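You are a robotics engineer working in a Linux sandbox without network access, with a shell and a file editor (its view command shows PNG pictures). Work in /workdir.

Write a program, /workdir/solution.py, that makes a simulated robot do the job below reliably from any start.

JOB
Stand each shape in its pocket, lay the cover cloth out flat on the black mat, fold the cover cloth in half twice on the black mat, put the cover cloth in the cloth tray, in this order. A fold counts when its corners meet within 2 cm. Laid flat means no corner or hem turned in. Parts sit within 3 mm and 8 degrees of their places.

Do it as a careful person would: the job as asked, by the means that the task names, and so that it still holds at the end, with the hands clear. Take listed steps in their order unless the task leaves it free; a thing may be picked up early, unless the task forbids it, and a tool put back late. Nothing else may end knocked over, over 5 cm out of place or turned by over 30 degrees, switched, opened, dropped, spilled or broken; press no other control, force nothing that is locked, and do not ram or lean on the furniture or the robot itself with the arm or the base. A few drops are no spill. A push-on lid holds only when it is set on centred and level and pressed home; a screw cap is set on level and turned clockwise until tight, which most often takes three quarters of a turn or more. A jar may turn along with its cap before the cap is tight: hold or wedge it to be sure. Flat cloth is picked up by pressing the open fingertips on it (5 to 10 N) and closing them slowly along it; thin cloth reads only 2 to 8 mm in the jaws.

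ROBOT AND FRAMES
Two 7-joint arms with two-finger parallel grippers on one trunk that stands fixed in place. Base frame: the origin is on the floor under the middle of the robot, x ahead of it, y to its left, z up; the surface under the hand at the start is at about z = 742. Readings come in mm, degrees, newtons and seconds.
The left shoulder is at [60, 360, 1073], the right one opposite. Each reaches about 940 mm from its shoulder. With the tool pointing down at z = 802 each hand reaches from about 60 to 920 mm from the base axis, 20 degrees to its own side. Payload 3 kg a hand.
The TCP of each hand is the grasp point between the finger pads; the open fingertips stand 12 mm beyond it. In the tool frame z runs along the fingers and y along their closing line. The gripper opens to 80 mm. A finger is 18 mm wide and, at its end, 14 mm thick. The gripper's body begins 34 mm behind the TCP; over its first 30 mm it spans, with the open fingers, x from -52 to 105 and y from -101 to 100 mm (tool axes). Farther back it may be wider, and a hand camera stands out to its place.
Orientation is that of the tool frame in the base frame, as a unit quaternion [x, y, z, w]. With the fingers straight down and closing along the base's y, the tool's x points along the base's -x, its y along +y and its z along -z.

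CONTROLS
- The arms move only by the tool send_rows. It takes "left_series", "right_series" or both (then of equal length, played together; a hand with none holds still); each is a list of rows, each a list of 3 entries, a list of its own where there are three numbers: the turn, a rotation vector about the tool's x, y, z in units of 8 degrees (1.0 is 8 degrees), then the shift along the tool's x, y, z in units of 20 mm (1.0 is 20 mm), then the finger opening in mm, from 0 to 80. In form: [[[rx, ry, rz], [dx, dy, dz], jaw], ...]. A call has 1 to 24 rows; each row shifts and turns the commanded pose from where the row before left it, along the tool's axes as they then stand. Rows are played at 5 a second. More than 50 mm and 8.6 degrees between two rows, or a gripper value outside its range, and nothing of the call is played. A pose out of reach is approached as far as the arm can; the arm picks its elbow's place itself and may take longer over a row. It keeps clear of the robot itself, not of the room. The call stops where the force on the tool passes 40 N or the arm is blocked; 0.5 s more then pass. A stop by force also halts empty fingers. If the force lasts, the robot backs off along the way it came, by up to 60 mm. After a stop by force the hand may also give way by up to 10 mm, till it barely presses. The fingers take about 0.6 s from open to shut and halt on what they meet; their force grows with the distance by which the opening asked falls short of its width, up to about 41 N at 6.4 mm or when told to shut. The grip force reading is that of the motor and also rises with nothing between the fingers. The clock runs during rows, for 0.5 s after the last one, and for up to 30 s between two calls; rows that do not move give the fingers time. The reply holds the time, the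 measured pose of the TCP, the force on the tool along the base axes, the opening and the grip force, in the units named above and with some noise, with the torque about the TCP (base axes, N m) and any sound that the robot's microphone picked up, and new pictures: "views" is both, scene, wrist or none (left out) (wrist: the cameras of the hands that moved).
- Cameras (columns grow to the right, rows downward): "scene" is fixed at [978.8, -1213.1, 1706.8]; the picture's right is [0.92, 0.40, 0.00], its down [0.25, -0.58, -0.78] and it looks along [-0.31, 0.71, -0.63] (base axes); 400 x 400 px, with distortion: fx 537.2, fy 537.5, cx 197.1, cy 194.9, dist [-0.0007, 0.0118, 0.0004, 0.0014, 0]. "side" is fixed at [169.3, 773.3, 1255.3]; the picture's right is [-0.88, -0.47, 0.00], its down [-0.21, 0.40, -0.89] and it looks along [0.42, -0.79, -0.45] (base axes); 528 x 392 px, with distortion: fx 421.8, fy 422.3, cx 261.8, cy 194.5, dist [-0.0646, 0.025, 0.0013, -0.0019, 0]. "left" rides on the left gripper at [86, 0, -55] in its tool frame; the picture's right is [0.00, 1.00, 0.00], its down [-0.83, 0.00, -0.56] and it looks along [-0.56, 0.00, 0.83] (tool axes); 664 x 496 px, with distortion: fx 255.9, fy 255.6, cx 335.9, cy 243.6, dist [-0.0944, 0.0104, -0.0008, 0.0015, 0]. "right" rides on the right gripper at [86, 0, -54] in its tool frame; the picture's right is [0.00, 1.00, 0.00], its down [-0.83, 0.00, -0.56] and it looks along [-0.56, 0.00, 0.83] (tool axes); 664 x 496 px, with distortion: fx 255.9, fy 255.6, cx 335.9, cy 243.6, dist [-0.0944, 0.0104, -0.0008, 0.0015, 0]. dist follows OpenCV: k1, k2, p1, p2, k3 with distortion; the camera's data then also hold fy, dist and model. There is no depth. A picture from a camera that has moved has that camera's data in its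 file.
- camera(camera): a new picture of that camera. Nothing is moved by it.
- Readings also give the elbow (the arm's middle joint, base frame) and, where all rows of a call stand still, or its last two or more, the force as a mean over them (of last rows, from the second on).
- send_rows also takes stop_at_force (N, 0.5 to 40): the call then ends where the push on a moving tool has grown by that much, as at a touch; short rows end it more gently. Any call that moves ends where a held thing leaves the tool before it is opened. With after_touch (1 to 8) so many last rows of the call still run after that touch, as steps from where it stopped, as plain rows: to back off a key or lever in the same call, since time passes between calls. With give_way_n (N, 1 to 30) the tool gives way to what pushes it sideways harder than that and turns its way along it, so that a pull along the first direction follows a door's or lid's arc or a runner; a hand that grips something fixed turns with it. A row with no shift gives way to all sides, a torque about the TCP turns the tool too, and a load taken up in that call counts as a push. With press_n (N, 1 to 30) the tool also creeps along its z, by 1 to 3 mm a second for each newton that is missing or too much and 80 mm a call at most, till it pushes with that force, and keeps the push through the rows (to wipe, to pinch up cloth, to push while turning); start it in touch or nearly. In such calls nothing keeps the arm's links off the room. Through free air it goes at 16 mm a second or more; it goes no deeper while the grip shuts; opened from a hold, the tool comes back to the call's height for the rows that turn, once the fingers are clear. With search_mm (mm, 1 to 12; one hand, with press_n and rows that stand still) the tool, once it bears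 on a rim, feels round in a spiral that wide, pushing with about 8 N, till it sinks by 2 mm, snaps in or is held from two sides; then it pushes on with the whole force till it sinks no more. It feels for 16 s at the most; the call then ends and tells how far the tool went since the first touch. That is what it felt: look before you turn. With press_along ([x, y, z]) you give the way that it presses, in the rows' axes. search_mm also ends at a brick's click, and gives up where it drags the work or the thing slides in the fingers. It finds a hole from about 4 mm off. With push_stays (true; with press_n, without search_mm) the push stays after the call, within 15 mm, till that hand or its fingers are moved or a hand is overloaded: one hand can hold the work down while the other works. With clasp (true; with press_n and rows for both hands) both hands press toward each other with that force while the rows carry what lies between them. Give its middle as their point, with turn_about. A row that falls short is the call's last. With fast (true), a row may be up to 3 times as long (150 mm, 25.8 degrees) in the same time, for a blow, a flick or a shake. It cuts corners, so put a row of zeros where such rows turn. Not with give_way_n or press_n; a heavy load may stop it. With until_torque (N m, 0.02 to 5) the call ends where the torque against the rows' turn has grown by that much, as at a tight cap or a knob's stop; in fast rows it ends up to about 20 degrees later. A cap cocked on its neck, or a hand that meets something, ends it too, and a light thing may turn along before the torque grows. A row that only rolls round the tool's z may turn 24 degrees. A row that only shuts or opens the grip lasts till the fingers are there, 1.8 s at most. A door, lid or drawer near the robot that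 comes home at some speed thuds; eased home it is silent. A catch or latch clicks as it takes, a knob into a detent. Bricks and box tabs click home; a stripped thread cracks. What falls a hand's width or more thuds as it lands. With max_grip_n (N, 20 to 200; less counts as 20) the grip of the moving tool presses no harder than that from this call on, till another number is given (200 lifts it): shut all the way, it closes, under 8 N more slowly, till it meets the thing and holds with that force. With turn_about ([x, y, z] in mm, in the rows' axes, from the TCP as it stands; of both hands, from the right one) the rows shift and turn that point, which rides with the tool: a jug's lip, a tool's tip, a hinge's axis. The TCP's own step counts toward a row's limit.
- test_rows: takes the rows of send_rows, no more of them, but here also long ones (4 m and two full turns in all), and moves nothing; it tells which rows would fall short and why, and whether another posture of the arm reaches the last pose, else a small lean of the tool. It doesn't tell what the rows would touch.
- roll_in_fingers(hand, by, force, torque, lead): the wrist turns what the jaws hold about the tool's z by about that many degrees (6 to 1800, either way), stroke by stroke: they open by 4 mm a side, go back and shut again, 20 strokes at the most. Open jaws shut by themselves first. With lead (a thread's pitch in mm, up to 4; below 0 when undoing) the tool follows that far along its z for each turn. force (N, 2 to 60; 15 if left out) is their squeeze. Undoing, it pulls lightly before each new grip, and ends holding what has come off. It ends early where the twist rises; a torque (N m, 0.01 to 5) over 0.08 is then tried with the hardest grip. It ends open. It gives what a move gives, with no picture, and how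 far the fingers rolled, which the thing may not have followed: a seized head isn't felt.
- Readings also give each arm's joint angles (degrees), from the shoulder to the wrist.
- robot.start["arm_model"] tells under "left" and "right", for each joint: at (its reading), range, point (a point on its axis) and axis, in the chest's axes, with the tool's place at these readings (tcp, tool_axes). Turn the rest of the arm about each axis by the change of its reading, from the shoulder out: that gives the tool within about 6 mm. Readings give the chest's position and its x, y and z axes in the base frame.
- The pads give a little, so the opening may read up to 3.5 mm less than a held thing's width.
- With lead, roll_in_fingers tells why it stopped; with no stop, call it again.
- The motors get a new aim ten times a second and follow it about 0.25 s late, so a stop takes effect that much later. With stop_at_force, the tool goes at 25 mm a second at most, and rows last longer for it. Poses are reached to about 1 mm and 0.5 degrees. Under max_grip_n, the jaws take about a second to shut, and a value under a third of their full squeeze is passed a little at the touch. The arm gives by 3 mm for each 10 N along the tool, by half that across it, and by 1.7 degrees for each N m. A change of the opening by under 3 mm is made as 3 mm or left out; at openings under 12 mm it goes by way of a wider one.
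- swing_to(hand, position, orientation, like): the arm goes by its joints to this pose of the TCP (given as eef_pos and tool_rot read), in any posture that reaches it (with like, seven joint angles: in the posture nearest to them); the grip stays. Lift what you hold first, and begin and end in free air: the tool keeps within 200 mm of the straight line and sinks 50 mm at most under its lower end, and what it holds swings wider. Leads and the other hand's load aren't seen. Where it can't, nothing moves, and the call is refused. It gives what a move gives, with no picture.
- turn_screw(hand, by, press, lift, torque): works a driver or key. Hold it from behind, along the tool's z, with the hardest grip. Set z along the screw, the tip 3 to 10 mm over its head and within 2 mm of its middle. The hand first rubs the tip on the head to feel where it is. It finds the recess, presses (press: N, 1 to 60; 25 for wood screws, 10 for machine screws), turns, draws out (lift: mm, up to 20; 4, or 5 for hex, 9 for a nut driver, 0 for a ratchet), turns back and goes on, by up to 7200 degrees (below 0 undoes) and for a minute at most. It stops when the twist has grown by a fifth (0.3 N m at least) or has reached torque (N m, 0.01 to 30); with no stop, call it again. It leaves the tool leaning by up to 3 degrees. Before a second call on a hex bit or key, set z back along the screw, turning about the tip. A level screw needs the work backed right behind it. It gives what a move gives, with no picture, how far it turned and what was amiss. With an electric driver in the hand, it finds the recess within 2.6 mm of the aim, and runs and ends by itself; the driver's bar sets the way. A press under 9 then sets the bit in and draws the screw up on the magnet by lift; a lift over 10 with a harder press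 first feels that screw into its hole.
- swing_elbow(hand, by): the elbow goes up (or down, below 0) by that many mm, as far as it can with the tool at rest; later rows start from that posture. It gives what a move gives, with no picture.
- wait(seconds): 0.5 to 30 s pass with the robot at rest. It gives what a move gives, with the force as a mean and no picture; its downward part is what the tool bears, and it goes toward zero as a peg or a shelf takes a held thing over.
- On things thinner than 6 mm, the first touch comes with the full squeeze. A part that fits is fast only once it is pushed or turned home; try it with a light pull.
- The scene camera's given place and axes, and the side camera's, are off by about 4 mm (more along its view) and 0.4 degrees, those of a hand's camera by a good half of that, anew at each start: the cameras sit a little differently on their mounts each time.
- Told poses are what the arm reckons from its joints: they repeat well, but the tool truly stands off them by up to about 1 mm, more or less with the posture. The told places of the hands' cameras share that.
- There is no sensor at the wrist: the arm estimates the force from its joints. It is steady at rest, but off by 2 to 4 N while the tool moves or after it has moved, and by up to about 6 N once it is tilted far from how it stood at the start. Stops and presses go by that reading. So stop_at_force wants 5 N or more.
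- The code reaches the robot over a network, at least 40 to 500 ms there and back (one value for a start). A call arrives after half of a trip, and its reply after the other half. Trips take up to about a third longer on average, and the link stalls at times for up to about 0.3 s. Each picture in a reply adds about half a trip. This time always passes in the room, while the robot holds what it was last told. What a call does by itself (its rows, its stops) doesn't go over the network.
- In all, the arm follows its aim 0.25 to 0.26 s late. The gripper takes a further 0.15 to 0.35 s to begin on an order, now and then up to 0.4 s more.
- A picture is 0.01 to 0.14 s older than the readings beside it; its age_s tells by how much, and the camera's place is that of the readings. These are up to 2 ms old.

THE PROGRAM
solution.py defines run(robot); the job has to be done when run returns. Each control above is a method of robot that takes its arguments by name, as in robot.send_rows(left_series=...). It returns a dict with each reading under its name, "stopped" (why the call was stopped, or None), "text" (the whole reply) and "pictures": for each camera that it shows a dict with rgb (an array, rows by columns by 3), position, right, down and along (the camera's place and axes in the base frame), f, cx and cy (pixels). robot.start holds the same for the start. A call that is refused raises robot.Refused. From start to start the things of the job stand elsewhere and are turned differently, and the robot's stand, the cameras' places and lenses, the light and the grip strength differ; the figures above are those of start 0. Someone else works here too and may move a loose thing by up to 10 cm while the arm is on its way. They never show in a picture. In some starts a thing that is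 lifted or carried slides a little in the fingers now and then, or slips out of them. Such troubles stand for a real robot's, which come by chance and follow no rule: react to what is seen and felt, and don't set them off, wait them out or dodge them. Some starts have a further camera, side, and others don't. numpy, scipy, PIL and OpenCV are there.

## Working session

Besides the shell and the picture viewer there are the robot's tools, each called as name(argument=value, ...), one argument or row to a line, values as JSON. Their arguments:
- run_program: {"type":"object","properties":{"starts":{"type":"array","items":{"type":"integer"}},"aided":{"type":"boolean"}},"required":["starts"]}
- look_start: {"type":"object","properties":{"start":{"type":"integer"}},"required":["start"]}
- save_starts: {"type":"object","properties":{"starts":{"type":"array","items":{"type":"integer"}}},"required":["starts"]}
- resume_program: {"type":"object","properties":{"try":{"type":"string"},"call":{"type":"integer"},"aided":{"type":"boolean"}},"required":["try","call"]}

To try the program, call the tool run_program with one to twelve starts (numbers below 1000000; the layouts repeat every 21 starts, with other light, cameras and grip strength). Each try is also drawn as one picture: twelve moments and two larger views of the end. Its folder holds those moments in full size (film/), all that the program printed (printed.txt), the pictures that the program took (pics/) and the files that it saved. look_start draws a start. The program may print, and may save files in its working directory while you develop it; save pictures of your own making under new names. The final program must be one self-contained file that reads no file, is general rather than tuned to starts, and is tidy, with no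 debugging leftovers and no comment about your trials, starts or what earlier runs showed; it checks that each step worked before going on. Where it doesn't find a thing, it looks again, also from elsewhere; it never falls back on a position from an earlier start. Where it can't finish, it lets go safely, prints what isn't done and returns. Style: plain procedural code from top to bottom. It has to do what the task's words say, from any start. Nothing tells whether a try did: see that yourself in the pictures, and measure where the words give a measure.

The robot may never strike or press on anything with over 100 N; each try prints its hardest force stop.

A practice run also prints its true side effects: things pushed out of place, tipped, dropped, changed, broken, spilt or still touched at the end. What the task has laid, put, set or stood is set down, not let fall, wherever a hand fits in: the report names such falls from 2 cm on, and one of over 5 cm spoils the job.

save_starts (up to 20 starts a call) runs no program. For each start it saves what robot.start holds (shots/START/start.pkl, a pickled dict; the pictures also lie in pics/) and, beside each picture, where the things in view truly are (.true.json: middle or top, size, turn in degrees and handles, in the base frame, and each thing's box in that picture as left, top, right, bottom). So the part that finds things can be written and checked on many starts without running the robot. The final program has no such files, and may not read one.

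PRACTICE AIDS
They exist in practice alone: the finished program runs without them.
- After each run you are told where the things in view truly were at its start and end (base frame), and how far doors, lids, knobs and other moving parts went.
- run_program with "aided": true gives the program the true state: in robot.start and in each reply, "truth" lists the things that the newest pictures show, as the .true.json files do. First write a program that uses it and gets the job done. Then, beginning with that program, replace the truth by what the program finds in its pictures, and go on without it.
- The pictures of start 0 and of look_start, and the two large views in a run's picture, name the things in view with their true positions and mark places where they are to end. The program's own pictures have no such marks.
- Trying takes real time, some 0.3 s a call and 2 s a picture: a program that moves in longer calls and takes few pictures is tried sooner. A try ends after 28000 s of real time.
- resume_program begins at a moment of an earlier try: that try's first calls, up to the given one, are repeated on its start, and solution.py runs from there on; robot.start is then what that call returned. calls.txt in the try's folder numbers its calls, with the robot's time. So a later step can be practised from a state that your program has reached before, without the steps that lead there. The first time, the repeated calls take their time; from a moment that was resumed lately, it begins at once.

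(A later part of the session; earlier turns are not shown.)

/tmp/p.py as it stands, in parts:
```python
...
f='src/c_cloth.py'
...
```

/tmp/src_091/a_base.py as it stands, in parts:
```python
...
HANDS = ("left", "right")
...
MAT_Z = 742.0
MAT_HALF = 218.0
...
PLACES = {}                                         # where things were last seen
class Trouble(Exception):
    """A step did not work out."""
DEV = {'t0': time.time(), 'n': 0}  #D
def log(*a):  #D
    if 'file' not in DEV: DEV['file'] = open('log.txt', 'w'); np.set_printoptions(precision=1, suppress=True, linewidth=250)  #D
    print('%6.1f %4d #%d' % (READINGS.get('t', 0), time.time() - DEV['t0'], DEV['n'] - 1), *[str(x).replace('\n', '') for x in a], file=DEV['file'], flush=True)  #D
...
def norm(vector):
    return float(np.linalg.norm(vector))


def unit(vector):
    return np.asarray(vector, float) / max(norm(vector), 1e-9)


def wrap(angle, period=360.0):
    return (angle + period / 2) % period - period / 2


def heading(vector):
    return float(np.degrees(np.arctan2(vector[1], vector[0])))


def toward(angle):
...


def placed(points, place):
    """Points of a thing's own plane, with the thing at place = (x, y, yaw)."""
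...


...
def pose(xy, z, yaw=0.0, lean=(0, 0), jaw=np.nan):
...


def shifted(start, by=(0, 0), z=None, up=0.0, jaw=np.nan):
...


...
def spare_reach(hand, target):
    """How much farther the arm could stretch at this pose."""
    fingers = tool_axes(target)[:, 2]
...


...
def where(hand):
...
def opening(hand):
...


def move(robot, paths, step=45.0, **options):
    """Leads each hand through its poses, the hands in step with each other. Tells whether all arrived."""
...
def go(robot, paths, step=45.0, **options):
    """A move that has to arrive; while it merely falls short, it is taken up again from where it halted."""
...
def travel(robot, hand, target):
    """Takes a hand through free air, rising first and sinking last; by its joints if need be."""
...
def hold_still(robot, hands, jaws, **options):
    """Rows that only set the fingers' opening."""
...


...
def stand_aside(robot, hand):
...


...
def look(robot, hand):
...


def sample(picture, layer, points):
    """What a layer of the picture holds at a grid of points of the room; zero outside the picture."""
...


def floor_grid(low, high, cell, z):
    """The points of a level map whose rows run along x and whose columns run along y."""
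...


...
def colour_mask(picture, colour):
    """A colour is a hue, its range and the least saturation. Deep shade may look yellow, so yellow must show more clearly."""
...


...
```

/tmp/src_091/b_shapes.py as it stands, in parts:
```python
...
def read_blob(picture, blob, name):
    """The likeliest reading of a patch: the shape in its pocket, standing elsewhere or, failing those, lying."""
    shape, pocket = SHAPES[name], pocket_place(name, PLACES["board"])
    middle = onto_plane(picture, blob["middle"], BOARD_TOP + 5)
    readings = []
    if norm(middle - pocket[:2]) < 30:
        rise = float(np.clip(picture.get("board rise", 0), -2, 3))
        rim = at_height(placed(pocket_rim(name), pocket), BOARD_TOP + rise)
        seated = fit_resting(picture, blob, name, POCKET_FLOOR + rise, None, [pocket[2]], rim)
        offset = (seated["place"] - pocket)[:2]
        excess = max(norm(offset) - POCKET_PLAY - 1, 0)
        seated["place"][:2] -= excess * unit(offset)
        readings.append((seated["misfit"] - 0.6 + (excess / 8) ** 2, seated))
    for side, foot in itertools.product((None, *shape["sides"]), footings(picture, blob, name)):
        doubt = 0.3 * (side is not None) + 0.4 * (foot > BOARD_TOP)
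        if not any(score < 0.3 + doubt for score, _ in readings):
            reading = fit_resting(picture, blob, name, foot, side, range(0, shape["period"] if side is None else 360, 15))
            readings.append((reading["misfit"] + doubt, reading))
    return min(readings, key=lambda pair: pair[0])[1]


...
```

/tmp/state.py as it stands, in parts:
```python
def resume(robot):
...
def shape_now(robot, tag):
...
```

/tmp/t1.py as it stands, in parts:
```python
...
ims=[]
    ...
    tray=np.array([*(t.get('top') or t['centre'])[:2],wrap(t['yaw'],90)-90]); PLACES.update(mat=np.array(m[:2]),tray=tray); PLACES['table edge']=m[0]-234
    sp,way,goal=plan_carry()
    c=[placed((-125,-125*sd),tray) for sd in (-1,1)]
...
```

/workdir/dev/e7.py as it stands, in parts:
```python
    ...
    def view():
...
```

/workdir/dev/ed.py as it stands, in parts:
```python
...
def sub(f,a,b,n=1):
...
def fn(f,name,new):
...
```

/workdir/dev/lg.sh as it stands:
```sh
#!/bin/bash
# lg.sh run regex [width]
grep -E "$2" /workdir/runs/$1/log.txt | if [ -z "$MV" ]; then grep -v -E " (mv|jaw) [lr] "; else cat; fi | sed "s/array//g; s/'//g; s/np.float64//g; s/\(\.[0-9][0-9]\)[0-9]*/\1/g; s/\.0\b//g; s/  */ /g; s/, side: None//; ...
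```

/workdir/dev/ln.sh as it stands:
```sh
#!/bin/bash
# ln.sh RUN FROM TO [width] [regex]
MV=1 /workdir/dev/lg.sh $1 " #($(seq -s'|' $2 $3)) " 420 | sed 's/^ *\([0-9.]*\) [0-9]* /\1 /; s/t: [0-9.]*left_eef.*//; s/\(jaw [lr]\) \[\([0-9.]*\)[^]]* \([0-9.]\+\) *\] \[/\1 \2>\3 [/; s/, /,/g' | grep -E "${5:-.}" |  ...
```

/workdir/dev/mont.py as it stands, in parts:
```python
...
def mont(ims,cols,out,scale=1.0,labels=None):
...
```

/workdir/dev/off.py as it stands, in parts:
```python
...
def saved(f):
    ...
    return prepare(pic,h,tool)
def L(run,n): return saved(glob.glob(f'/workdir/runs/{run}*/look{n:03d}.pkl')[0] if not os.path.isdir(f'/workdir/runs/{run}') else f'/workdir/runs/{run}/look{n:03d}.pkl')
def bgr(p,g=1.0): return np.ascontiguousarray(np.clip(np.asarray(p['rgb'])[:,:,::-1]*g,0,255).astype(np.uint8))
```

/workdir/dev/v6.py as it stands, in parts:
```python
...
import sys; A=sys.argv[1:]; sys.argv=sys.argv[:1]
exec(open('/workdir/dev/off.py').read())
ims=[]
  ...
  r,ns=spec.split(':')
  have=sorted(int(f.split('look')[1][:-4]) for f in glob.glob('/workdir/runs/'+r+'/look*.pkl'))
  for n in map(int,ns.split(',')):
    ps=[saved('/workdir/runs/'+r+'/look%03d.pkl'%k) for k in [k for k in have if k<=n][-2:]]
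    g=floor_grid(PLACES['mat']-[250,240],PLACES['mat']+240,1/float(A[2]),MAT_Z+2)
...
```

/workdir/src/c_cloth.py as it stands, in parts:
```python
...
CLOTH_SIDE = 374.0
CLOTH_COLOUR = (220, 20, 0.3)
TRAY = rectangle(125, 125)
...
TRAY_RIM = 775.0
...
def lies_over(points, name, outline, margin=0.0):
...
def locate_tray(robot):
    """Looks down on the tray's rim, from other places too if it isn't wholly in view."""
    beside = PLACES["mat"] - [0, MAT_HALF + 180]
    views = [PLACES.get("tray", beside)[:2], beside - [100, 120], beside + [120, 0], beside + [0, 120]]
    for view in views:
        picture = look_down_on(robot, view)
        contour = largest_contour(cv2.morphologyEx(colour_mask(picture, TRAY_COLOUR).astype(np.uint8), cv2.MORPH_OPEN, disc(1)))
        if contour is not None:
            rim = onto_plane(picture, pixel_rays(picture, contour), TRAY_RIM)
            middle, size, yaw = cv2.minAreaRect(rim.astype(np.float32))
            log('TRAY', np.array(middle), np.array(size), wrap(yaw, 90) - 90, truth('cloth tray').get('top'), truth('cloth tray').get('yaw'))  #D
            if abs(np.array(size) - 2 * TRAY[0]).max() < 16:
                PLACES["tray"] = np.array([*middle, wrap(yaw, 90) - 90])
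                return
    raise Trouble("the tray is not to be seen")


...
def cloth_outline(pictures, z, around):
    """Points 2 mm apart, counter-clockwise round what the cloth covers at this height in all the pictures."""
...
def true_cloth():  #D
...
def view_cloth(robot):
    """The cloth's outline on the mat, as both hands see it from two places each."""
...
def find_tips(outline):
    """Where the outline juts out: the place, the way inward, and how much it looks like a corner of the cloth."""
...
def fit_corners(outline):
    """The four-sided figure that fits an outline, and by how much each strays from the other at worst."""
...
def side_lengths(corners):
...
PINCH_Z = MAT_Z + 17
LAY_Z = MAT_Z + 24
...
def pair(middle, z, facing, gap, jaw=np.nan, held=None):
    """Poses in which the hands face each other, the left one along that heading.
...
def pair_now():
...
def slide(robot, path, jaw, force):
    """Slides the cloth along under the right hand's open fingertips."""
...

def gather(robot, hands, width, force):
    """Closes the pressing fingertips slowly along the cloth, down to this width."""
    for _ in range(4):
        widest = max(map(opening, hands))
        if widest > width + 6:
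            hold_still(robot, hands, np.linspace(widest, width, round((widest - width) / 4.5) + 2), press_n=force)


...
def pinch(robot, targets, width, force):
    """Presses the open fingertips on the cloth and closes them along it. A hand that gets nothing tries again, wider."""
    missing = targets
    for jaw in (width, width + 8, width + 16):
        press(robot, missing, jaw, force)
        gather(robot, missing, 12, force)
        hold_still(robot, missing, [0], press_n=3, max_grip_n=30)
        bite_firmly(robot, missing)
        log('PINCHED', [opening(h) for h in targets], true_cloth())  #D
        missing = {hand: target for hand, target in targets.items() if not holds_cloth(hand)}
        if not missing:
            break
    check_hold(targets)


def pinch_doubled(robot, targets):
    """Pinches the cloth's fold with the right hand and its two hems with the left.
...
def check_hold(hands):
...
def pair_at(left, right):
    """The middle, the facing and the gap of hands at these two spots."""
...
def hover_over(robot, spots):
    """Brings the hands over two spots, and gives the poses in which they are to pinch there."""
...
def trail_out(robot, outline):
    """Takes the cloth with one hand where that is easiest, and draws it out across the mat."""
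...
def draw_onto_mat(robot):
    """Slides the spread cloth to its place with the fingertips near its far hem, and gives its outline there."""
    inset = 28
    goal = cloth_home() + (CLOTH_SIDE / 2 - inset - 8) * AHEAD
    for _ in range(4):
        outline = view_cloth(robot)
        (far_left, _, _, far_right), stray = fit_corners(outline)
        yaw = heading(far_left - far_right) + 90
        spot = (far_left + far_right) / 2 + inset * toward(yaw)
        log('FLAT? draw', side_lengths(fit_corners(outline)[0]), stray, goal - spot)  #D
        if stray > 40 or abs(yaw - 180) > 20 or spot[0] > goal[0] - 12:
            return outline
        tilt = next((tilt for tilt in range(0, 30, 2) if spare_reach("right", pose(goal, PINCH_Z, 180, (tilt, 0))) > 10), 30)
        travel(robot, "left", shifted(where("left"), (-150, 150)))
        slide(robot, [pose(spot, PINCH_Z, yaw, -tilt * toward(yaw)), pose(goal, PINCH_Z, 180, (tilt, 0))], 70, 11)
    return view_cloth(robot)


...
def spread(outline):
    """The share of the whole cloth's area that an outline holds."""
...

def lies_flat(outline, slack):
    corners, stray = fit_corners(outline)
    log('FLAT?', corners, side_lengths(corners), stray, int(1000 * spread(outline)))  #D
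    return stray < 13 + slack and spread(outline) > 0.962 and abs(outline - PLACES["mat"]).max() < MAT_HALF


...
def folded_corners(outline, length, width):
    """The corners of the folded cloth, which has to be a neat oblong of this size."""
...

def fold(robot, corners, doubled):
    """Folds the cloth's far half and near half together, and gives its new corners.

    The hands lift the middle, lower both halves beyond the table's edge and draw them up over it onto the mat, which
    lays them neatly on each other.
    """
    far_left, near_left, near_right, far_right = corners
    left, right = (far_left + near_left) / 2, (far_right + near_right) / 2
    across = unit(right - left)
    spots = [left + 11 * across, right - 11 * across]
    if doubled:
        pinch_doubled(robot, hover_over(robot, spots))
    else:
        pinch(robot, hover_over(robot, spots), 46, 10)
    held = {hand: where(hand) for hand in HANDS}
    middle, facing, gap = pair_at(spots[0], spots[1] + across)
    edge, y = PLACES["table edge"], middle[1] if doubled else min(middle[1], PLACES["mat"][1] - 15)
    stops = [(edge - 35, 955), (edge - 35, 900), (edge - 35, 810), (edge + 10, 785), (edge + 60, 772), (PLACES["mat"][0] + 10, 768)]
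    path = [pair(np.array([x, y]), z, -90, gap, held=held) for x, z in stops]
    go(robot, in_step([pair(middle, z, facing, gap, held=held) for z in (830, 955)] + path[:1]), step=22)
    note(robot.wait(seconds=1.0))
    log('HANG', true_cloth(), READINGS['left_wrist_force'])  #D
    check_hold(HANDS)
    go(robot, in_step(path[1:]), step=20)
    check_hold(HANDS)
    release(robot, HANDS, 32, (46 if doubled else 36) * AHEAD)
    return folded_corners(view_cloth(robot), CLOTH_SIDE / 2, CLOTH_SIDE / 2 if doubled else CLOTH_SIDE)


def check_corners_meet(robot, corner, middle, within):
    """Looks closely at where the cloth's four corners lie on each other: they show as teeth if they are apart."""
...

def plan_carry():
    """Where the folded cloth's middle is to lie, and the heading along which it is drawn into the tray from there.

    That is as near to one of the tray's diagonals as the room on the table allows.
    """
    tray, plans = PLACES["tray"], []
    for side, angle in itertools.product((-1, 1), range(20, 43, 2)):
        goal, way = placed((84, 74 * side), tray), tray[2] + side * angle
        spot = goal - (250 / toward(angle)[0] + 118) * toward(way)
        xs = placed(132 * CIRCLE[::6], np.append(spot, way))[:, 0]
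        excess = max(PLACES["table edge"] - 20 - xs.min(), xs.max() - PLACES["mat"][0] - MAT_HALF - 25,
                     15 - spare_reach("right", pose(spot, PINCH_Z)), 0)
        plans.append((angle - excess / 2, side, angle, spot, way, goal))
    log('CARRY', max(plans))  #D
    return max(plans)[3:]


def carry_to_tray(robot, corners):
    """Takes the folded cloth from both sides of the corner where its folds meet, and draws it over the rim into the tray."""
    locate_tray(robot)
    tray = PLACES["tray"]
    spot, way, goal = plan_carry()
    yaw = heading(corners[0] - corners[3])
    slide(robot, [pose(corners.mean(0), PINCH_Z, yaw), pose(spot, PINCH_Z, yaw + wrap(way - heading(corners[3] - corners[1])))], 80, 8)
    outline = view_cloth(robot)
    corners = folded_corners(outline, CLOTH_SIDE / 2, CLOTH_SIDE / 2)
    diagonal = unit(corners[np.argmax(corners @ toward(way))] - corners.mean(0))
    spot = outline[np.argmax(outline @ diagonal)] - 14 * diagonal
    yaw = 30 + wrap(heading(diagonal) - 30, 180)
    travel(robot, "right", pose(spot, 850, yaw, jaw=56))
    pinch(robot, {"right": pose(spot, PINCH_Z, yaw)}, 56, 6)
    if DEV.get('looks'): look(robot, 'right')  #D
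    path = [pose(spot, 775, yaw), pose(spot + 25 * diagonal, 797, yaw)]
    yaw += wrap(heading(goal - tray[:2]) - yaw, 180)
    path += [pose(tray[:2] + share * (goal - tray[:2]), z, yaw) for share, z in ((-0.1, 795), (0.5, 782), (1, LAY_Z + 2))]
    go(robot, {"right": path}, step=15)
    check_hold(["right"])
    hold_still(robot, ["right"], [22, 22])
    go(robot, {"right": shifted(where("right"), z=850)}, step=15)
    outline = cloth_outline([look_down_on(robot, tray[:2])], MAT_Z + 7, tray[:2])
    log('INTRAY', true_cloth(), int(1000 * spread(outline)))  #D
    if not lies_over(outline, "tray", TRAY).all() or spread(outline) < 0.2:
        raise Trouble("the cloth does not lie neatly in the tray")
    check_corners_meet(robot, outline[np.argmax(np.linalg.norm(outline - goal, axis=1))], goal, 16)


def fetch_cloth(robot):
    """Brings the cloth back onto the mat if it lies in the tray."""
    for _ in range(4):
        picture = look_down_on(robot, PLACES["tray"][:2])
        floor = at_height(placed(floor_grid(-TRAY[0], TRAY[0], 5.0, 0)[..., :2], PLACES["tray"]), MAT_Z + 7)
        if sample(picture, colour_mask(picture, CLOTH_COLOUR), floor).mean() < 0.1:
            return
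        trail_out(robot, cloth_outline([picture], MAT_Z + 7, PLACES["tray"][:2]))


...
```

View /workdir/out/m1.png

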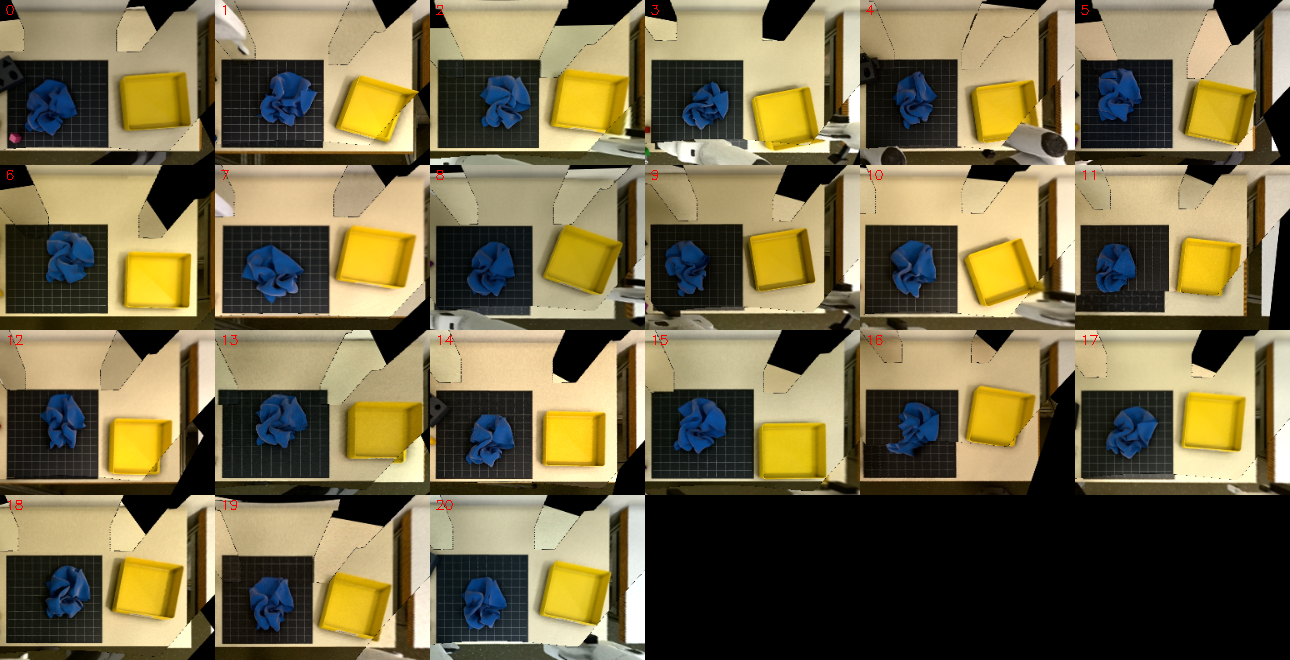

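```bash
cd /workdir && grep -H "GATHERED" -A8 runs/091_start1*/log.txt | grep -E "GATHERED|PINCHED" | cut -c1-90; cat > /tmp/t2.py <<'EOF'
exec(open('/workdir/dev/off.py').read())
ims=[]
for r,strip,res in (('091_start109',725,752),('091_start109',880,907),('091_start116',296,323),('091_start116',631,658)):
  have=sorted(int(f.split('look')[1][:-4]) for f in glob.glob('/workdir/runs/'+r+'/look*.pkl'))
  def top(n,lo,hi,cell):
    ps=[saved('/workdir/runs/'+r+'/look%03d.pkl'%k) for k in [k for k in have if k<=n][-4:]]
    g=floor_grid(PLACES['mat']+lo,PLACES['mat']+hi,cell,MAT_Z+4)
    im=np.ascontiguousarray(sample(ps[0],bgr(ps[0],1.6),g)[::-1,::-1].clip(0,255).astype(np.uint8)); cv2.putText(im,r+' #%d'%n,(5,14),0,0.45,(0,0,255),1); return cv2.resize(im,(300,300))
  ims.append(top(strip,[-210,-190],[210,230],1.4))
  for n in [k for k in have if strip<k<res][:2]:
    p=saved('/workdir/runs/'+r+'/look%03d.pkl'%n); ims.append(cv2.resize(bgr(p,1.7)[230:430,232:432],(300,300),interpolation=cv2.INTER_CUBIC))
  ims.append(top(res,[-185,-85],[55,155],0.8))
mont(ims,4,'m1.png')
EOF
python3 /tmp/t2.py
```

```text
runs/091_start109/log.txt:1246.3 2924 #734 GATHERED {}
runs/091_start109/log.txt-1262.4 2978 #740 PINCHED [3.0, 2.7] {}
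runs/091_start109/log.txt:1535.3 3728 #890 GATHERED {}
runs/091_start109/log.txt-1547.1 3789 #895 PINCHED [3.8, 2.7] {}
runs/091_start116/log.txt: 550.1 1381 #305 GATHERED {}
runs/091_start116/log.txt- 562.7 1445 #311 PINCHED [3.6, 2.9] {}
runs/091_start116/log.txt:1168.9 3130 #641 GATHERED {}
runs/091_start116/log.txt-1174.5 3153 #646 PINCHED [4.2, 2.7] {}
```

View /workdir/out/m1.png

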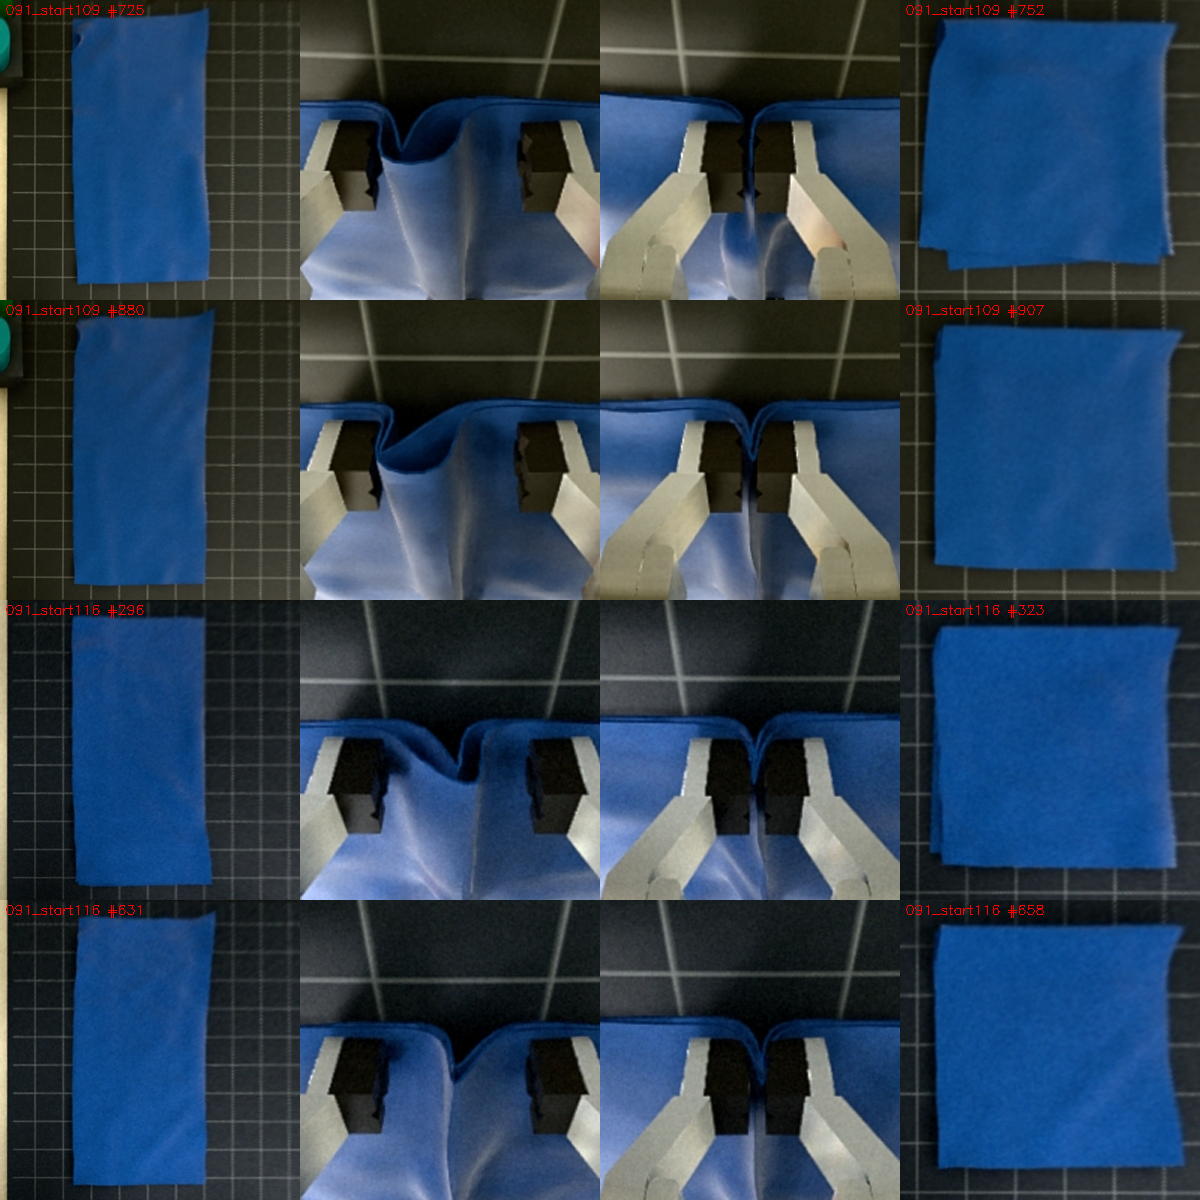

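```bash
cd /workdir; dev/ln.sh 091_start109 731 745 150 | grep -vE " (mv|jaw) r "; echo; dev/ln.sh 091_start109 887 899 150 | grep -vE " (mv|jaw) r "; echo; dev/ln.sh 091_start116 302 315 150 | grep -vE " (mv|jaw) r "; echo; dev/ln.sh 091_start116 638 650 150 | grep -vE " (mv|jaw) r "; for r in runs/0[78]*; do echo -n "$(basename $r): "; grep -E "PINCHED \[[0-9.]+, |MEET" $r/log.txt | grep -B1 MEET | sed -E 's/.*(PINCHED \[[^]]*\]).*/\1/; s/.*MEET ([0-9]*).*\(([0-9]*),.*/meet \1 true \2/' | tr '\n' ' '; echo; done | grep meet
```

```text
1242.5 #731 mv l [627,46,759,-88,0,-4,58] err [-0.1 -0.2 0.1 -0. 0.1 -0.2] F [0.2,-1.5,1.8] w 58.1 0.1 q [16,45,13,104,-11,31,-54] 
1244.1 #732 jaw l 58>58 [627.7,45,756.9] F [-1.5,-2,6.4] w 58.1 0.5 
1246.3 #733 jaw l 58.1>38. [628,44.1,756.8] F [-1.5,-1.7,7.9] w 37.6 0.3 
1246.3 #734 GATHERED {}
1247.2 #735 mv l [628,44,767,-88,0,-4,38] err [-1. 1.5 -3.4 0. 0. 0. ] F [-0.2,-3.7,-0.6] w 37.2 0.1 q [16,44,13,104,-11,31,-54] 
1253.9 #736 jaw l 28>16 [627.4,45.2,764.1] F [-0.1,-3.4,0.1] w 14.4 0.2 
1254.9 #737 mv l [628,44,758,-88,0,-4,16] err [ 0.3 -0.7 -0.4 -0. 0. 0. ] F [-0.4,-2,3.7] w 14.4 0.1 q [16,45,12,103,-11,31,-53] 
1261 #738 jaw l 12>0 [628,43.1,759.1] F [-0.1,-2.1,3.8] w 3.4 3.8 
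1262.4 #739 jaw l 6.9>0 [627.6,43.7,757.6] F [-0.3,-2,1.7] w 3 23 
1262.4 #740 PINCHED [3,2.7] {}
1267.7 #741 mv l [360,46,955,-90,0,-3,0] err [ 0. 0.4 -1.3 -0.2 0.3 -0.2] F [1.6,-6.2,-0.7] w 3 23.3 q [19,-11,27,150,12,38,-54] 
1269.3 #742 HANG {} [0.7,-5.9,-0.8]
1274.6 #743 mv l [639,46,768,-90,0,-3,0] err [-0.5 0.6 -0.2 -0.1 -0. 0.1] F [-0.3,-3.3,2.2] w 3 23.1 q [13,46,16,101,-14,34,-54] 
1276.4 #744 jaw l [32] [639.1,46.9,767.6] F [0.1,-3.5,1.2] w 31.9 0.1 
1277.8 #745 mv l [685,47,774,-90,0,-3,32] err [-0.4 -0.2 -0.3 -0.1 -0.2 0.1] F [-0.4,-2.3,1.1] w 31.9 0.1 q [13,51,16,90,-14,40,-57] 


1529.7 #887 mv l [627,45,759,-90,0,-3,58] err [ 0.1 -0.4 0. -0.1 0.1 0. ] F [0.6,-1.8,1.4] w 58.1 0 q [5,48,24,102,-28,34,-45] 
1531.2 #888 jaw l 58>58 [628.3,44.9,756.8] F [-1.9,-0.9,6.9] w 58.1 0.4 
1535.3 #889 jaw l 58.1>38. [628.6,44,756.6] F [2,-3.3,7.6] w 39.1 0.1 
1535.3 #890 GATHERED {}
1536.7 #891 mv l [629,44,767,-90,0,-3,38] err [-0.7 1.2 -3.7 0. 0. 0. ] F [2.4,-2.4,-0.6] w 38.4 0.1 q [5,48,24,102,-27,34,-45] 
1543.3 #892 jaw l 28>16 [627.6,44.8,763.4] F [2,-2.2,-0.8] w 15.6 0.1 
1545 #893 mv l [629,44,758,-90,0,-3,16] err [-0.2 0.3 -0.3 0.2 0. 0. ] F [1.1,-2.4,2.4] w 15.6 0.5 q [5,48,24,102,-28,34,-45] 
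1547.1 #894 jaw l 12>0 [628.4,44.3,758] F [0.9,-2.5,2.1] w 3.8 22.9 
1547.1 #895 PINCHED [3.8,2.7] {}
1552.6 #896 mv l [360,45,955,-90,0,-3,0] err [ 0.5 0.1 -0.1 -0.1 0.1 -0. ] F [1.4,-2.2,-0.1] w 3.8 23.2 q [0,-14,47,149,19,40,-58] 
1554.2 #897 HANG {} [1.3,-2,-0.1]
1559.7 #898 mv l [639,45,768,-90,0,-3,0] err [ 0. -0.4 -0.6 -0.1 0.1 -0. ] F [-0.5,-3.2,0.9] w 3.8 23.2 q [4,48,25,100,-27,37,-46] 
1560.8 #899 jaw l [32] [639.4,45,767.5] F [-0.3,-2.9,0.6] w 31.9 0.1 


545.6 #302 mv l [577,98,759,-90,0,-3,58] err [ 0.3 -0.5 -0.3 0.2 -0. -0.1] F [-0.8,-1.3,1.1] w 58 0.1 q [4,39,21,118,-25,26,-47] 
547.3 #303 jaw l 58>58 [577.9,97.3,757.2] F [1.4,-0.4,5.5] w 58 0.1 
550.1 #304 jaw l 58.>38. [578.3,96.7,757] F [-0.6,-1.8,9.4] w 36.7 0.3 
550.1 #305 GATHERED {}
551.2 #306 mv l [578,97,768,-89,0,-3,38] err [-0.7 1.1 -4.3 0. -0.2 -0. ] F [0.3,-0.9,-0.1] w 36.7 0 q [3,39,22,118,-24,26,-47] 
553.2 #307 jaw l 28>16 [577.6,97.7,763.5] F [0.5,-0.9,0.3] w 14.6 0.5 
554.3 #308 mv l [578,97,758,-89,0,-3,16] err [ 0. -0.8 0.8 0. -0.2 0.1] F [-0.6,-0.6,2.2] w 14.6 0 q [3,39,21,118,-25,26,-47] 
561.3 #309 jaw l 12>0 [578.6,97,758.5] F [-0.8,0.1,1.5] w 4.4 7 
562.7 #310 jaw l 7.9>0 [578.5,97,758.5] F [-0.6,0.3,0.5] w 3.6 23.2 
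562.7 #311 PINCHED [3.6,2.9] {}
568.2 #312 mv l [311,98,955,-90,0,-3,0] err [ 1.2 -1.6 0.4 0.5 -0.1 -0.1] F [1.5,-2,-1] w 3.6 22.6 q [9,-28,40,160,29,43,-65] 
569.8 #313 HANG {} [1.3,-1.7,-0.3]
575.3 #314 mv l [590,98,768,-90,0,-3,0] err [-0.1 -0.8 0.9 -0. 0.1 0. ] F [-0.2,-1.9,1.6] w 3.6 22.5 q [1,40,24,116,-27,28,-47] 
576.7 #315 jaw l [32] [589.4,97.3,768.7] F [0.8,-1.7,0.8] w 31.5 0.1 


1165.2 #638 mv l [578,97,759,-90,0,-2,58] err [-0.6 0.1 -0.3 0.2 -0.2 -0.2] F [-0.1,-1.3,0.7] w 58 0.1 q [25,36,2,119,3,24,-66] 
1166.8 #639 jaw l 58>58 [578.5,96.4,756.8] F [-0.2,0.1,7.4] w 58 0.1 
1168.9 #640 jaw l 58.>38. [579.1,96.1,756.9] F [0.2,-0.8,8.4] w 36.7 1.3 
1168.9 #641 GATHERED {}
1170 #642 mv l [579,96,767,-90,0,-2,38] err [-1.4 -0.2 -3.3 0. -0.2 -0. ] F [-0.5,-0.6,-1.1] w 36.3 0.1 q [25,36,2,119,3,24,-66] 
1171.6 #643 jaw l 28>16 [577.3,96.9,764.1] F [-0.4,-2,-0.9] w 15.6 0 
1172.6 #644 mv l [579,96,758,-90,0,-2,16] err [ 0. -0.9 -0.5 0. -0.2 -0. ] F [0.3,-1.7,0.5] w 15.6 0.1 q [25,37,2,118,2,24,-66] 
1174.5 #645 jaw l 12>0 [579.5,95.4,758.3] F [0.2,-1,-0.1] w 4.2 22.6 
1174.5 #646 PINCHED [4.2,2.7] {}
1180 #647 mv l [311,97,955,-90,0,-2,0] err [ 0.7 1.9 -1. -0.2 -0.2 0.2] F [0.7,-0.2,-0.3] w 4.2 22.6 q [36,-23,11,162,9,40,-52] 
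1181.6 #648 HANG {} [0.7,-0.3,-0.3]
1187.1 #649 mv l [590,97,768,-90,0,-2,0] err [ 0.4 -0.3 1.4 0.2 -0.2 -0.2] F [-0.4,-1.5,0.2] w 4.2 23 q [20,36,6,117,-3,26,-63] 
1188.3 #650 jaw l [32] [589.7,97.1,769.2] F [0.1,-0.5,0.4] w 32.1 0.1 

072_start6: meet 9 true 13 meet 3 true 8 
074_start13: PINCHED [3.6, 2.9] meet 1 true 10 meet 10 true 15 
075_start6: PINCHED [3.8, 2.6] meet 3 true 8 meet 1 true 6 
077_start9: PINCHED [12.5, 2.6] meet 27 true 25 
084_start9: PINCHED [3.5, 2.6] meet 3 true 16 
085_start43: PINCHED [2.2, 2.8] meet 18 true 24 
085_start44: PINCHED [3.2, 2.7] meet 19 true 20 
088_start9: meet 3 true 12 
```

```bash
cd /workdir && cat > /tmp/e2.py <<'EOF'
import sys; sys.path.insert(0,'dev')
from ed import *
C='src/c_cloth.py'
sub('src/b_shapes.py',"key=lambda pair: pair[0])[1]","key=lambda scored: scored[0])[1]")
fn(C,'lies_flat','''def lies_flat(outline, slack):
    _, stray = fit_corners(outline)
    log('FLAT?', _, side_lengths(_), stray, int(1000 * spread(outline)))  #D
    return stray < 13 + slack and spread(outline) > 0.962 and abs(outline - PLACES["mat"]).max() < MAT_HALF
''')
sub(C,'''    """Looks down on the tray's rim, from other places too if it isn't wholly in view."""''','''    """Looks down on the tray's rim, from other places too if it isn't wholly in view, and gives the picture."""''')
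sub(C,'''wrap(yaw, 90) - 90])
                return
''','''wrap(yaw, 90) - 90])
                return picture
''')
sub(C,'''def gather(robot''','''def tow(robot, spot, yaw, goal, force):
    """Slides the cloth by a spot near its leading edge, with the hand tilted as far as it takes to reach the goal."""
    tilt = next((tilt for tilt in range(0, 30, 2) if spare_reach("right", pose(goal, PINCH_Z, 180, (tilt, 0))) > 10), 30)
    slide(robot, [pose(spot, PINCH_Z, yaw, -tilt * toward(yaw)), pose(goal, PINCH_Z, 180, (tilt, 0))], 70, force)


def gather(robot''')
sub(C,'''        tilt = next((tilt for tilt in range(0, 30, 2) if spare_reach("right", pose(goal, PINCH_Z, 180, (tilt, 0))) > 10), 30)
        travel(robot, "left", shifted(where("left"), (-150, 150)))
        slide(robot, [pose(spot, PINCH_Z, yaw, -tilt * toward(yaw)), pose(goal, PINCH_Z, 180, (tilt, 0))], 70, 11)
''','''        travel(robot, "left", shifted(where("left"), (-150, 150)))
        tow(robot, spot, yaw, goal, 11)
''')
sub(C,'''    log('PINCHED', [opening(h) for h in targets], true_cloth())  #D
    check_hold(HANDS)
''','''    log('PINCHED', [opening(h) for h in targets], true_cloth())  #D
''')
sub(C,'''def fold(robot, corners, doubled):''','''def middle_spots(corners):
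    """Spots for the left and the right hand, halfway along the cloth's sides."""
    far_left, near_left, near_right, far_right = corners
    left, right = (far_left + near_left) / 2, (far_right + near_right) / 2
    return left + 11 * unit(right - left), right + 11 * unit(left - right)


def take_strip(robot, corners):
    """Pinches the once-folded cloth across its middle. If a hem escapes the fingers, it is pulled smooth and pinched anew."""
    for least_width in (3.55, 3.55, 3.45, 3.35, 0.9):
        pinch_doubled(robot, hover_over(robot, middle_spots(corners)))
        if DEV.pop('redo', 0): least_width = 9  #D
        if least_width < opening("left") < 7:
            return
        log('TROUBLE re-pinch', opening("left"))  #D
        hold_still(robot, HANDS, [24])
        go(robot, {hand: shifted(where(hand), z=880) for hand in HANDS})
        stand_aside(robot, "left")
        middle = corners.mean(0)
        way = unit(corners[0] - corners[1]) * np.sign(PLACES["mat"][0] - middle[0])
        tow(robot, middle + 135 * way, 180, middle + 185 * way, 8)
        corners = folded_corners(view_cloth(robot), CLOTH_SIDE, CLOTH_SIDE / 2)
    raise Trouble("the hems are not in the fingers")


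def fold(robot, corners, doubled):''')
sub(C,'''    far_left, near_left, near_right, far_right = corners
    left, right = (far_left + near_left) / 2, (far_right + near_right) / 2
    across = unit(right - left)
    spots = [left + 11 * across, right - 11 * across]
    if doubled:
        pinch_doubled(robot, hover_over(robot, spots))
    else:
        pinch(robot, hover_over(robot, spots), 46, 10)
    held = {hand: where(hand) for hand in HANDS}
    middle, facing, gap = pair_at(spots[0], spots[1] + across)
''','''    if doubled:
        take_strip(robot, corners)
    else:
        pinch(robot, hover_over(robot, middle_spots(corners)), 46, 10)
    held = {hand: where(hand) for hand in HANDS}
    middle, facing, gap = pair_now()
    gap += 1.5
''')
fn(C,'plan_carry','''def plan_carry():
    """Where the folded cloth's middle is to lie, its heading, where its leading corner crosses the rim and where that ends.

    It enters over a corner of the tray, as nearly along the diagonal as the table and the arm allow. That corner passes
    under the cloth's closed side, since on the open side it could get between the layers.
    """
    tray, plans = PLACES["tray"], []
    for side, angle in itertools.product((-1, 1), range(0, 43, 2)):
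        way = tray[2] + side * angle
        entry = placed((-122, -122 * side), tray) + (12 if side > 0 else 25) * toward(way - 90)
        spot = entry - 162 * toward(way)
        excess = max(PLACES["table edge"] + 58 - spot[0], 15 - spare_reach("right", pose(spot, PINCH_Z)), 0)
        plans.append((angle - 3 * side - excess, side, angle, spot, way, entry, placed((84, 74 * side), tray)))
    log('CARRY', max(plans))  #D
    return max(plans)[3:]


def line_up(robot, corners):
    """Slides the folded cloth in front of the tray, and gives the corner where its folds meet and the way that points."""
    place = np.append(corners.mean(0), heading(corners[3] - corners[1]))
    locate_tray(robot)
    for _ in range(3):
        tray = PLACES["tray"]
        spot, way, _, _ = plan_carry()
        slide(robot, [pose(place, PINCH_Z, place[2] + 135), pose(spot, PINCH_Z, way + 135)], 80, 8)
        place = np.append(spot, way)
        locate_tray(robot)
        if norm(PLACES["tray"] - tray) < 10:
            break
    outline = view_cloth(robot)
    tips = [inward for tip, inward, _ in find_tips(outline) if norm(tip - placed((135, 0), place)) < 45]
    if not tips:
        raise Trouble("the folded cloth is not where it was slid")
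    diagonal = unit(toward(way) - np.mean(tips, 0))
    return outline[np.argmax(outline @ diagonal)], diagonal


def return_tray(robot, home):
    """Slides the tray back to where it stood, holding it by the wall that faces the mat."""
    start, end = (pose(placed((-121, 0), place), TRAY_RIM - 5, place[2] + 90) for place in (PLACES["tray"], home))
    travel(robot, "right", shifted(start, z=830, jaw=40))
    move(robot, {"right": start}, step=15, stop_at_force=10)
    hold_still(robot, ["right"], [0])
    move(robot, {"right": shifted(end, z=where("right")[2])}, step=12, stop_at_force=15)
    hold_still(robot, ["right"], [40])
    go(robot, {"right": shifted(where("right"), z=850)})
''')
fn(C,'carry_to_tray','''def carry_to_tray(robot, corners):
    """Takes the folded cloth from both sides of the corner where its folds meet, and draws it over the rim into the tray."""
    tip, diagonal = line_up(robot, corners)
    tray, (_, _, entry, goal) = PLACES["tray"], plan_carry()
    spot, yaw = tip - 14 * diagonal, 30 + wrap(heading(diagonal) - 30, 180)
    log('NOSE', tip, heading(diagonal), true_cloth())  #D
    travel(robot, "right", pose(spot, 850, yaw, jaw=56))
    pinch(robot, {"right": pose(spot, PINCH_Z, yaw)}, 56, 6)
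    if DEV.get('looks'): look(robot, 'right')  #D
    path = [pose(spot, 778, yaw), pose((spot + entry) / 2, 801, yaw), pose(entry, 803, yaw)]
    yaw += wrap(heading(goal - tray[:2]) - yaw, 180)
    path += [pose(entry + share * (goal - entry), z, yaw) for share, z in ((0.55, 796), (0.8, 782), (1, LAY_Z + 2))]
    while DEV.get('watch') and len(path) > 1: go(robot, {"right": path.pop(0)}, step=15); look(robot, 'right'); look(robot, 'left')  #D
    go(robot, {"right": path}, step=15)
    check_hold(["right"])
    hold_still(robot, ["right"], [22, 22])
    go(robot, {"right": shifted(where("right"), z=850)}, step=15)
    outline = cloth_outline([locate_tray(robot)], MAT_Z + 7, tray[:2])
    log('INTRAY', true_cloth(), int(1000 * spread(outline)))  #D
    pushed = norm(PLACES["tray"] - tray) > 35
    if pushed:
        return_tray(robot, tray)
    if pushed or not lies_over(outline, "tray", TRAY).all() or spread(outline) < 0.2:
        raise Trouble("the cloth does not lie neatly in the tray")
    check_corners_meet(robot, outline[np.argmax(np.linalg.norm(outline - goal, axis=1))], goal, 16)
''')
fn(C,'fetch_cloth','''def fetch_cloth(robot):
    """Brings the cloth back onto the mat if it lies in or by the tray."""
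    beside = floor_grid(PLACES["mat"] - [240, 620], PLACES["mat"] + [300, -MAT_HALF - 40], 5.0, MAT_Z + 7)
    for _ in range(4):
        picture = locate_tray(robot)
        if sample(picture, colour_mask(picture, CLOTH_COLOUR) * picture["free"], beside).mean() < 0.04:
            return
        trail_out(robot, cloth_outline([picture], MAT_Z + 7, PLACES["tray"][:2]))
''')
EOF
python3 /tmp/e2.py && sed -i "s/sp,way,goal=plan_carry()/sp,way,entry,goal=plan_carry()/; s/'far corner'.*/sp.astype(int),int(spare_reach('right',pose(entry,800))),int(spare_reach('right',pose(goal,800))), int(sp[0]-PLACES['table edge']), int(way)); continue/; /^mont/d" /tmp/t1.py && python3 /tmp/t1.py; cat dev/rs.sh dev/m_x.py
```

```text
0 [ 630 -170] [ 631 -571  -85] plan -42 [ 819 -294] 131 208 423 -127
1 [ 680 -170] [ 641 -596 -108] plan 34 [ 506 -289] 296 85 60 -74
2 [ 680 -170] [ 675 -579  -98] plan 28 [ 504 -293] 287 51 58 -70
3 [580 -70] [ 510 -473  -79] plan -42 [ 668 -178] 268 348 322 -121
4 [630 -70] [ 579 -492  -82] plan -42 [ 752 -205] 193 284 356 -124
5 [630 -70] [ 572 -492 -102] plan -42 [ 833 -282] 153 327 437 -144
6 [ 730 -170] [ 661 -587  -92] plan -24 [ 835 -312] 84 187 339 -116
7 [ 630 -220] [ 677 -607 -100] plan 42 [ 482 -334] 274 39 86 -58
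8 [ 630 -120] [ 665 -544 -110] plan 42 [ 520 -241] 273 89 124 -68
9 [680 -70] [ 708 -458  -81] plan -18 [ 810 -154] 70 177 364 -99
10 [580 -70] [ 559 -477  -71] plan -42 [ 674 -163] 241 287 328 -113
11 [580 -20] [ 579 -415  -96] plan -42 [ 816 -179] 155 338 470 -138
12 [630 -70] [ 557 -464  -91] plan -42 [ 773 -208] 192 333 377 -133
13 [ 580 -220] [ 580 -637  -91] plan -42 [ 796 -381] 154 223 450 -133
14 [ 630 -120] [ 598 -512  -91] plan -42 [ 814 -256] 152 276 418 -133
15 [ 680 -170] [ 587 -536  -89] plan -42 [ 794 -273] 167 270 348 -131
16 [480 -70] [ 555 -467  -99] plan -42 [ 804 -244] 176 347 558 -141
17 [630 -70] [ 679 -461  -95] plan 42 [ 461 -206] 295 84 65 -53
18 [ 580 -120] [ 618 -526 -100] plan 42 [ 423 -253] 344 126 77 -58
19 [680 -70] [ 630 -466 -104] plan 22 [ 506 -159] 323 141 60 -82
20 [630 -70] [ 645 -489 -102] plan 42 [ 459 -210] 313 117 63 -60
#!/bin/bash
# rs.sh RUN CALL mainfile : builds with the state of that run's last look up to CALL
cd /workdir
python3 - "$1" "$2" > /tmp/state.py <<'PY'
import sys,glob,pickle,numpy as np
fs=[f for f in sorted(glob.glob(f'runs/{sys.argv[1]}/look*.pkl')) if int(f.split('look')[1][:-4])<=int(sys.argv[2])]
_,_,_,_,m,pl=pickle.load(open(fs[-1],'rb'))
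print("\n\ndef resume(robot):\n    from numpy import array\n    note(robot.start)\n    MOUNT.update(%s)\n    PLACES.update(%s)"%(repr(m).replace('\n',''),repr(pl).replace('\n','')))
print("    for h in HANDS:\n        if opening(h) < 12: ASKED_JAW[h] = 0")
print("def shape_now(robot, tag):\n    c, stray = fit_corners(view_cloth(robot)); log('FLAT?', tag, c, side_lengths(c), stray); return c")
PY
cat /tmp/state.py $3 > /tmp/main.py; dev/build.sh /tmp/main.py
def run(robot):
    resume(robot); DEV['looks']=1
    try:
        corners = shape_now(robot, 'a'); log('TOWED'); log('TOWED')
        corners = fold(robot, corners, doubled=True)
        check_corners_meet(robot, corners[1], corners[3], 14)
    except Trouble as t:
        log('TROUBLE', t); print(t)
```

```bash
cd /workdir && cat > /tmp/e3.py <<'EOF'
import sys; sys.path.insert(0,'dev')
from ed import *
C='src/c_cloth.py'
sub(C,'''        excess = max(PLACES["table edge"] + 58 - spot[0], 15 - spare_reach("right", pose(spot, PINCH_Z)), 0)
''','''        excess = max(PLACES["table edge"] + 58 - spot[0], spot[0] - PLACES["mat"][0] - MAT_HALF - 25,
                     15 - spare_reach("right", pose(spot, PINCH_Z)), 0)
        if side != DEV.get('side', side): continue  #D
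''')
EOF
python3 /tmp/e3.py; cat > dev/m_x.py <<'EOF'
def run(robot):
    resume(robot); DEV.update(looks=1, redo=1, side=1, watch=1)
    try:
        corners = shape_now(robot, 'a'); log('TOWED'); log('TOWED')
        corners = fold(robot, corners, doubled=True)
        check_corners_meet(robot, corners[1], corners[3], 40)
        carry_to_tray(robot, corners)
    except Trouble as t:
        log('TROUBLE', t); print(t)
EOF
dev/rs.sh 077_start9 163 dev/m_x.py
```

```text
1866 solution.py
```

resume_program(
  try="077_start9",
  call=163,
  aided=true,
)

```text
start 9: the program ran to its end; ended at 486 s after 135 calls; force stops 0; side effects: none; picture: runs/092_start9/film.png
truly, at the start (base frame, mm): shape board middle [791.0, 302.0, 750.0], turned 121.0 degrees; square prism middle [570.0, 311.0, 762.0], turned 44.0 degrees; thick cylinder middle [508.0, 276.0, 758.0], turned -99.0 degrees; hexagonal prism middle [573.0, 213.0, 761.0], turned 175.0 degrees; triangular prism middle [495.0, 375.0, 760.0], turned 155.0 degrees; thin cylinder middle [636.0, 219.0, 765.0], turned -152.0 degrees; flat slab middle [487.0, 205.0, 758.0], turned -113.0 degrees; diamond prism middle [555.0, 457.0, 760.0], turned 86.0 degrees; oval prism middle [597.0, 374.0, 759.0], turned -108.0 degrees; cover cloth middle [673.0, -42.0, 763.0], its own corners [[542.0, -13.0, 752.0], [644.0, -115.0, 743.0], [698.0, -39.0, 797.0], [692.0, 82.0, 743.0]], 28% lying open; black mat top [680.0, -70.0, 742.0], turned -90.0 degrees; cloth tray top [708.0, -458.0, 744.0], turned -81.0 degrees; cloth tray middle [708.0, -458.0, 757.0], turned -81.0 degrees
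truly, at the end (base frame, mm): shape board middle [791.0, 302.0, 750.0], turned 121.0 degrees; square prism middle [570.0, 311.0, 762.0], turned 44.0 degrees; thick cylinder middle [508.0, 276.0, 758.0], turned -99.0 degrees; hexagonal prism middle [573.0, 213.0, 761.0], turned 175.0 degrees; triangular prism middle [495.0, 375.0, 760.0], turned 155.0 degrees; thin cylinder middle [636.0, 219.0, 765.0], turned -152.0 degrees; flat slab middle [487.0, 205.0, 758.0], turned -113.0 degrees; diamond prism middle [555.0, 457.0, 760.0], turned 86.0 degrees; oval prism middle [597.0, 374.0, 759.0], turned -108.0 degrees; cover cloth middle [699.0, -469.0, 747.0], its own corners [[598.0, -406.0, 755.0], [591.0, -406.0, 749.0], [588.0, -404.0, 749.0], [593.0, -396.0, 745.0]], 26% lying open; black mat top [680.0, -70.0, 742.0], turned -90.0 degrees; cloth tray top [708.0, -458.0, 744.0], turned -81.0 degrees; cloth tray middle [708.0, -458.0, 757.0], turned -81.0 degrees
```

```bash
cd /workdir; dev/lg.sh 092_start9 "FLAT|PINCHED|TROUBLE|MEET|CARRY|NOSE|INTRAY|VIEW|TRAY" 40 | cut -c1-170; python3 dev/v4.py "092_start9:n>105 and (z<900 or p['hand']=='left' and n>112 or n>128)" 5 "0,496,0,664" 0.39
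```

```text
 279.9 12 #6 VIEW ([[494, 50, 749], [495
 279.9 13 #6 FLAT? a [[ 863.9 55.7] [ 49
 290.1 45 #11 PINCHED [2.6] ([[497, 36, 
 301.4 111 #20 PINCHED [3.5, 2.6] ([[506
 301.4 111 #20 TROUBLE re-pinch 3.5
 327.8 187 #34 VIEW ([[455, 46, 750], [4
 327.8 187 #34 FLAT? 187 [[ 829.1 57.1] 
 337.2 203 #39 PINCHED [2.6] ([[460, 31,
 348.9 234 #48 PINCHED [3.5, 2.6] ([[471
 348.9 234 #48 TROUBLE re-pinch 3.5
 371 262 #62 VIEW ([[479, 46, 749], [479
 371 263 #62 FLAT? 187 [[ 853.3 58.1] [ 
 381.3 282 #67 PINCHED [2.6] ([[484, 33,
 392.4 316 #76 PINCHED [3.8, 2.6] ([[494
 413.7 386 #88 VIEW ([[525, 56, 751], [5
 413.7 386 #88 FLAT? 187 [[ 709.1 56.8] 
 421 392 #91 MEET 1.85 [523.9 58.5] [522
 425.8 397 #93 TRAY [ 709. -456.5] [250.
 425.8 397 #93 CARRY (7, 1, 10, ([ 504.9
 442.7 431 #100 TRAY [ 709. -456.6] [250
 447.5 439 #106 VIEW ([[463, -83, 751], 
 447.5 439 #106 CARRY (7, 1, 10, ([ 504.
 447.5 439 #106 NOSE [ 546.2 -324.4] -70
 458.5 469 #111 PINCHED [2.9] ([[470, -9
 477.1 552 #132 TRAY [ 708.8 -456.8] [25
 477.1 553 #132 INTRAY ([[598, -406, 755
 486.1 562 #135 MEET 12.17 [ 595.6 -397.
```

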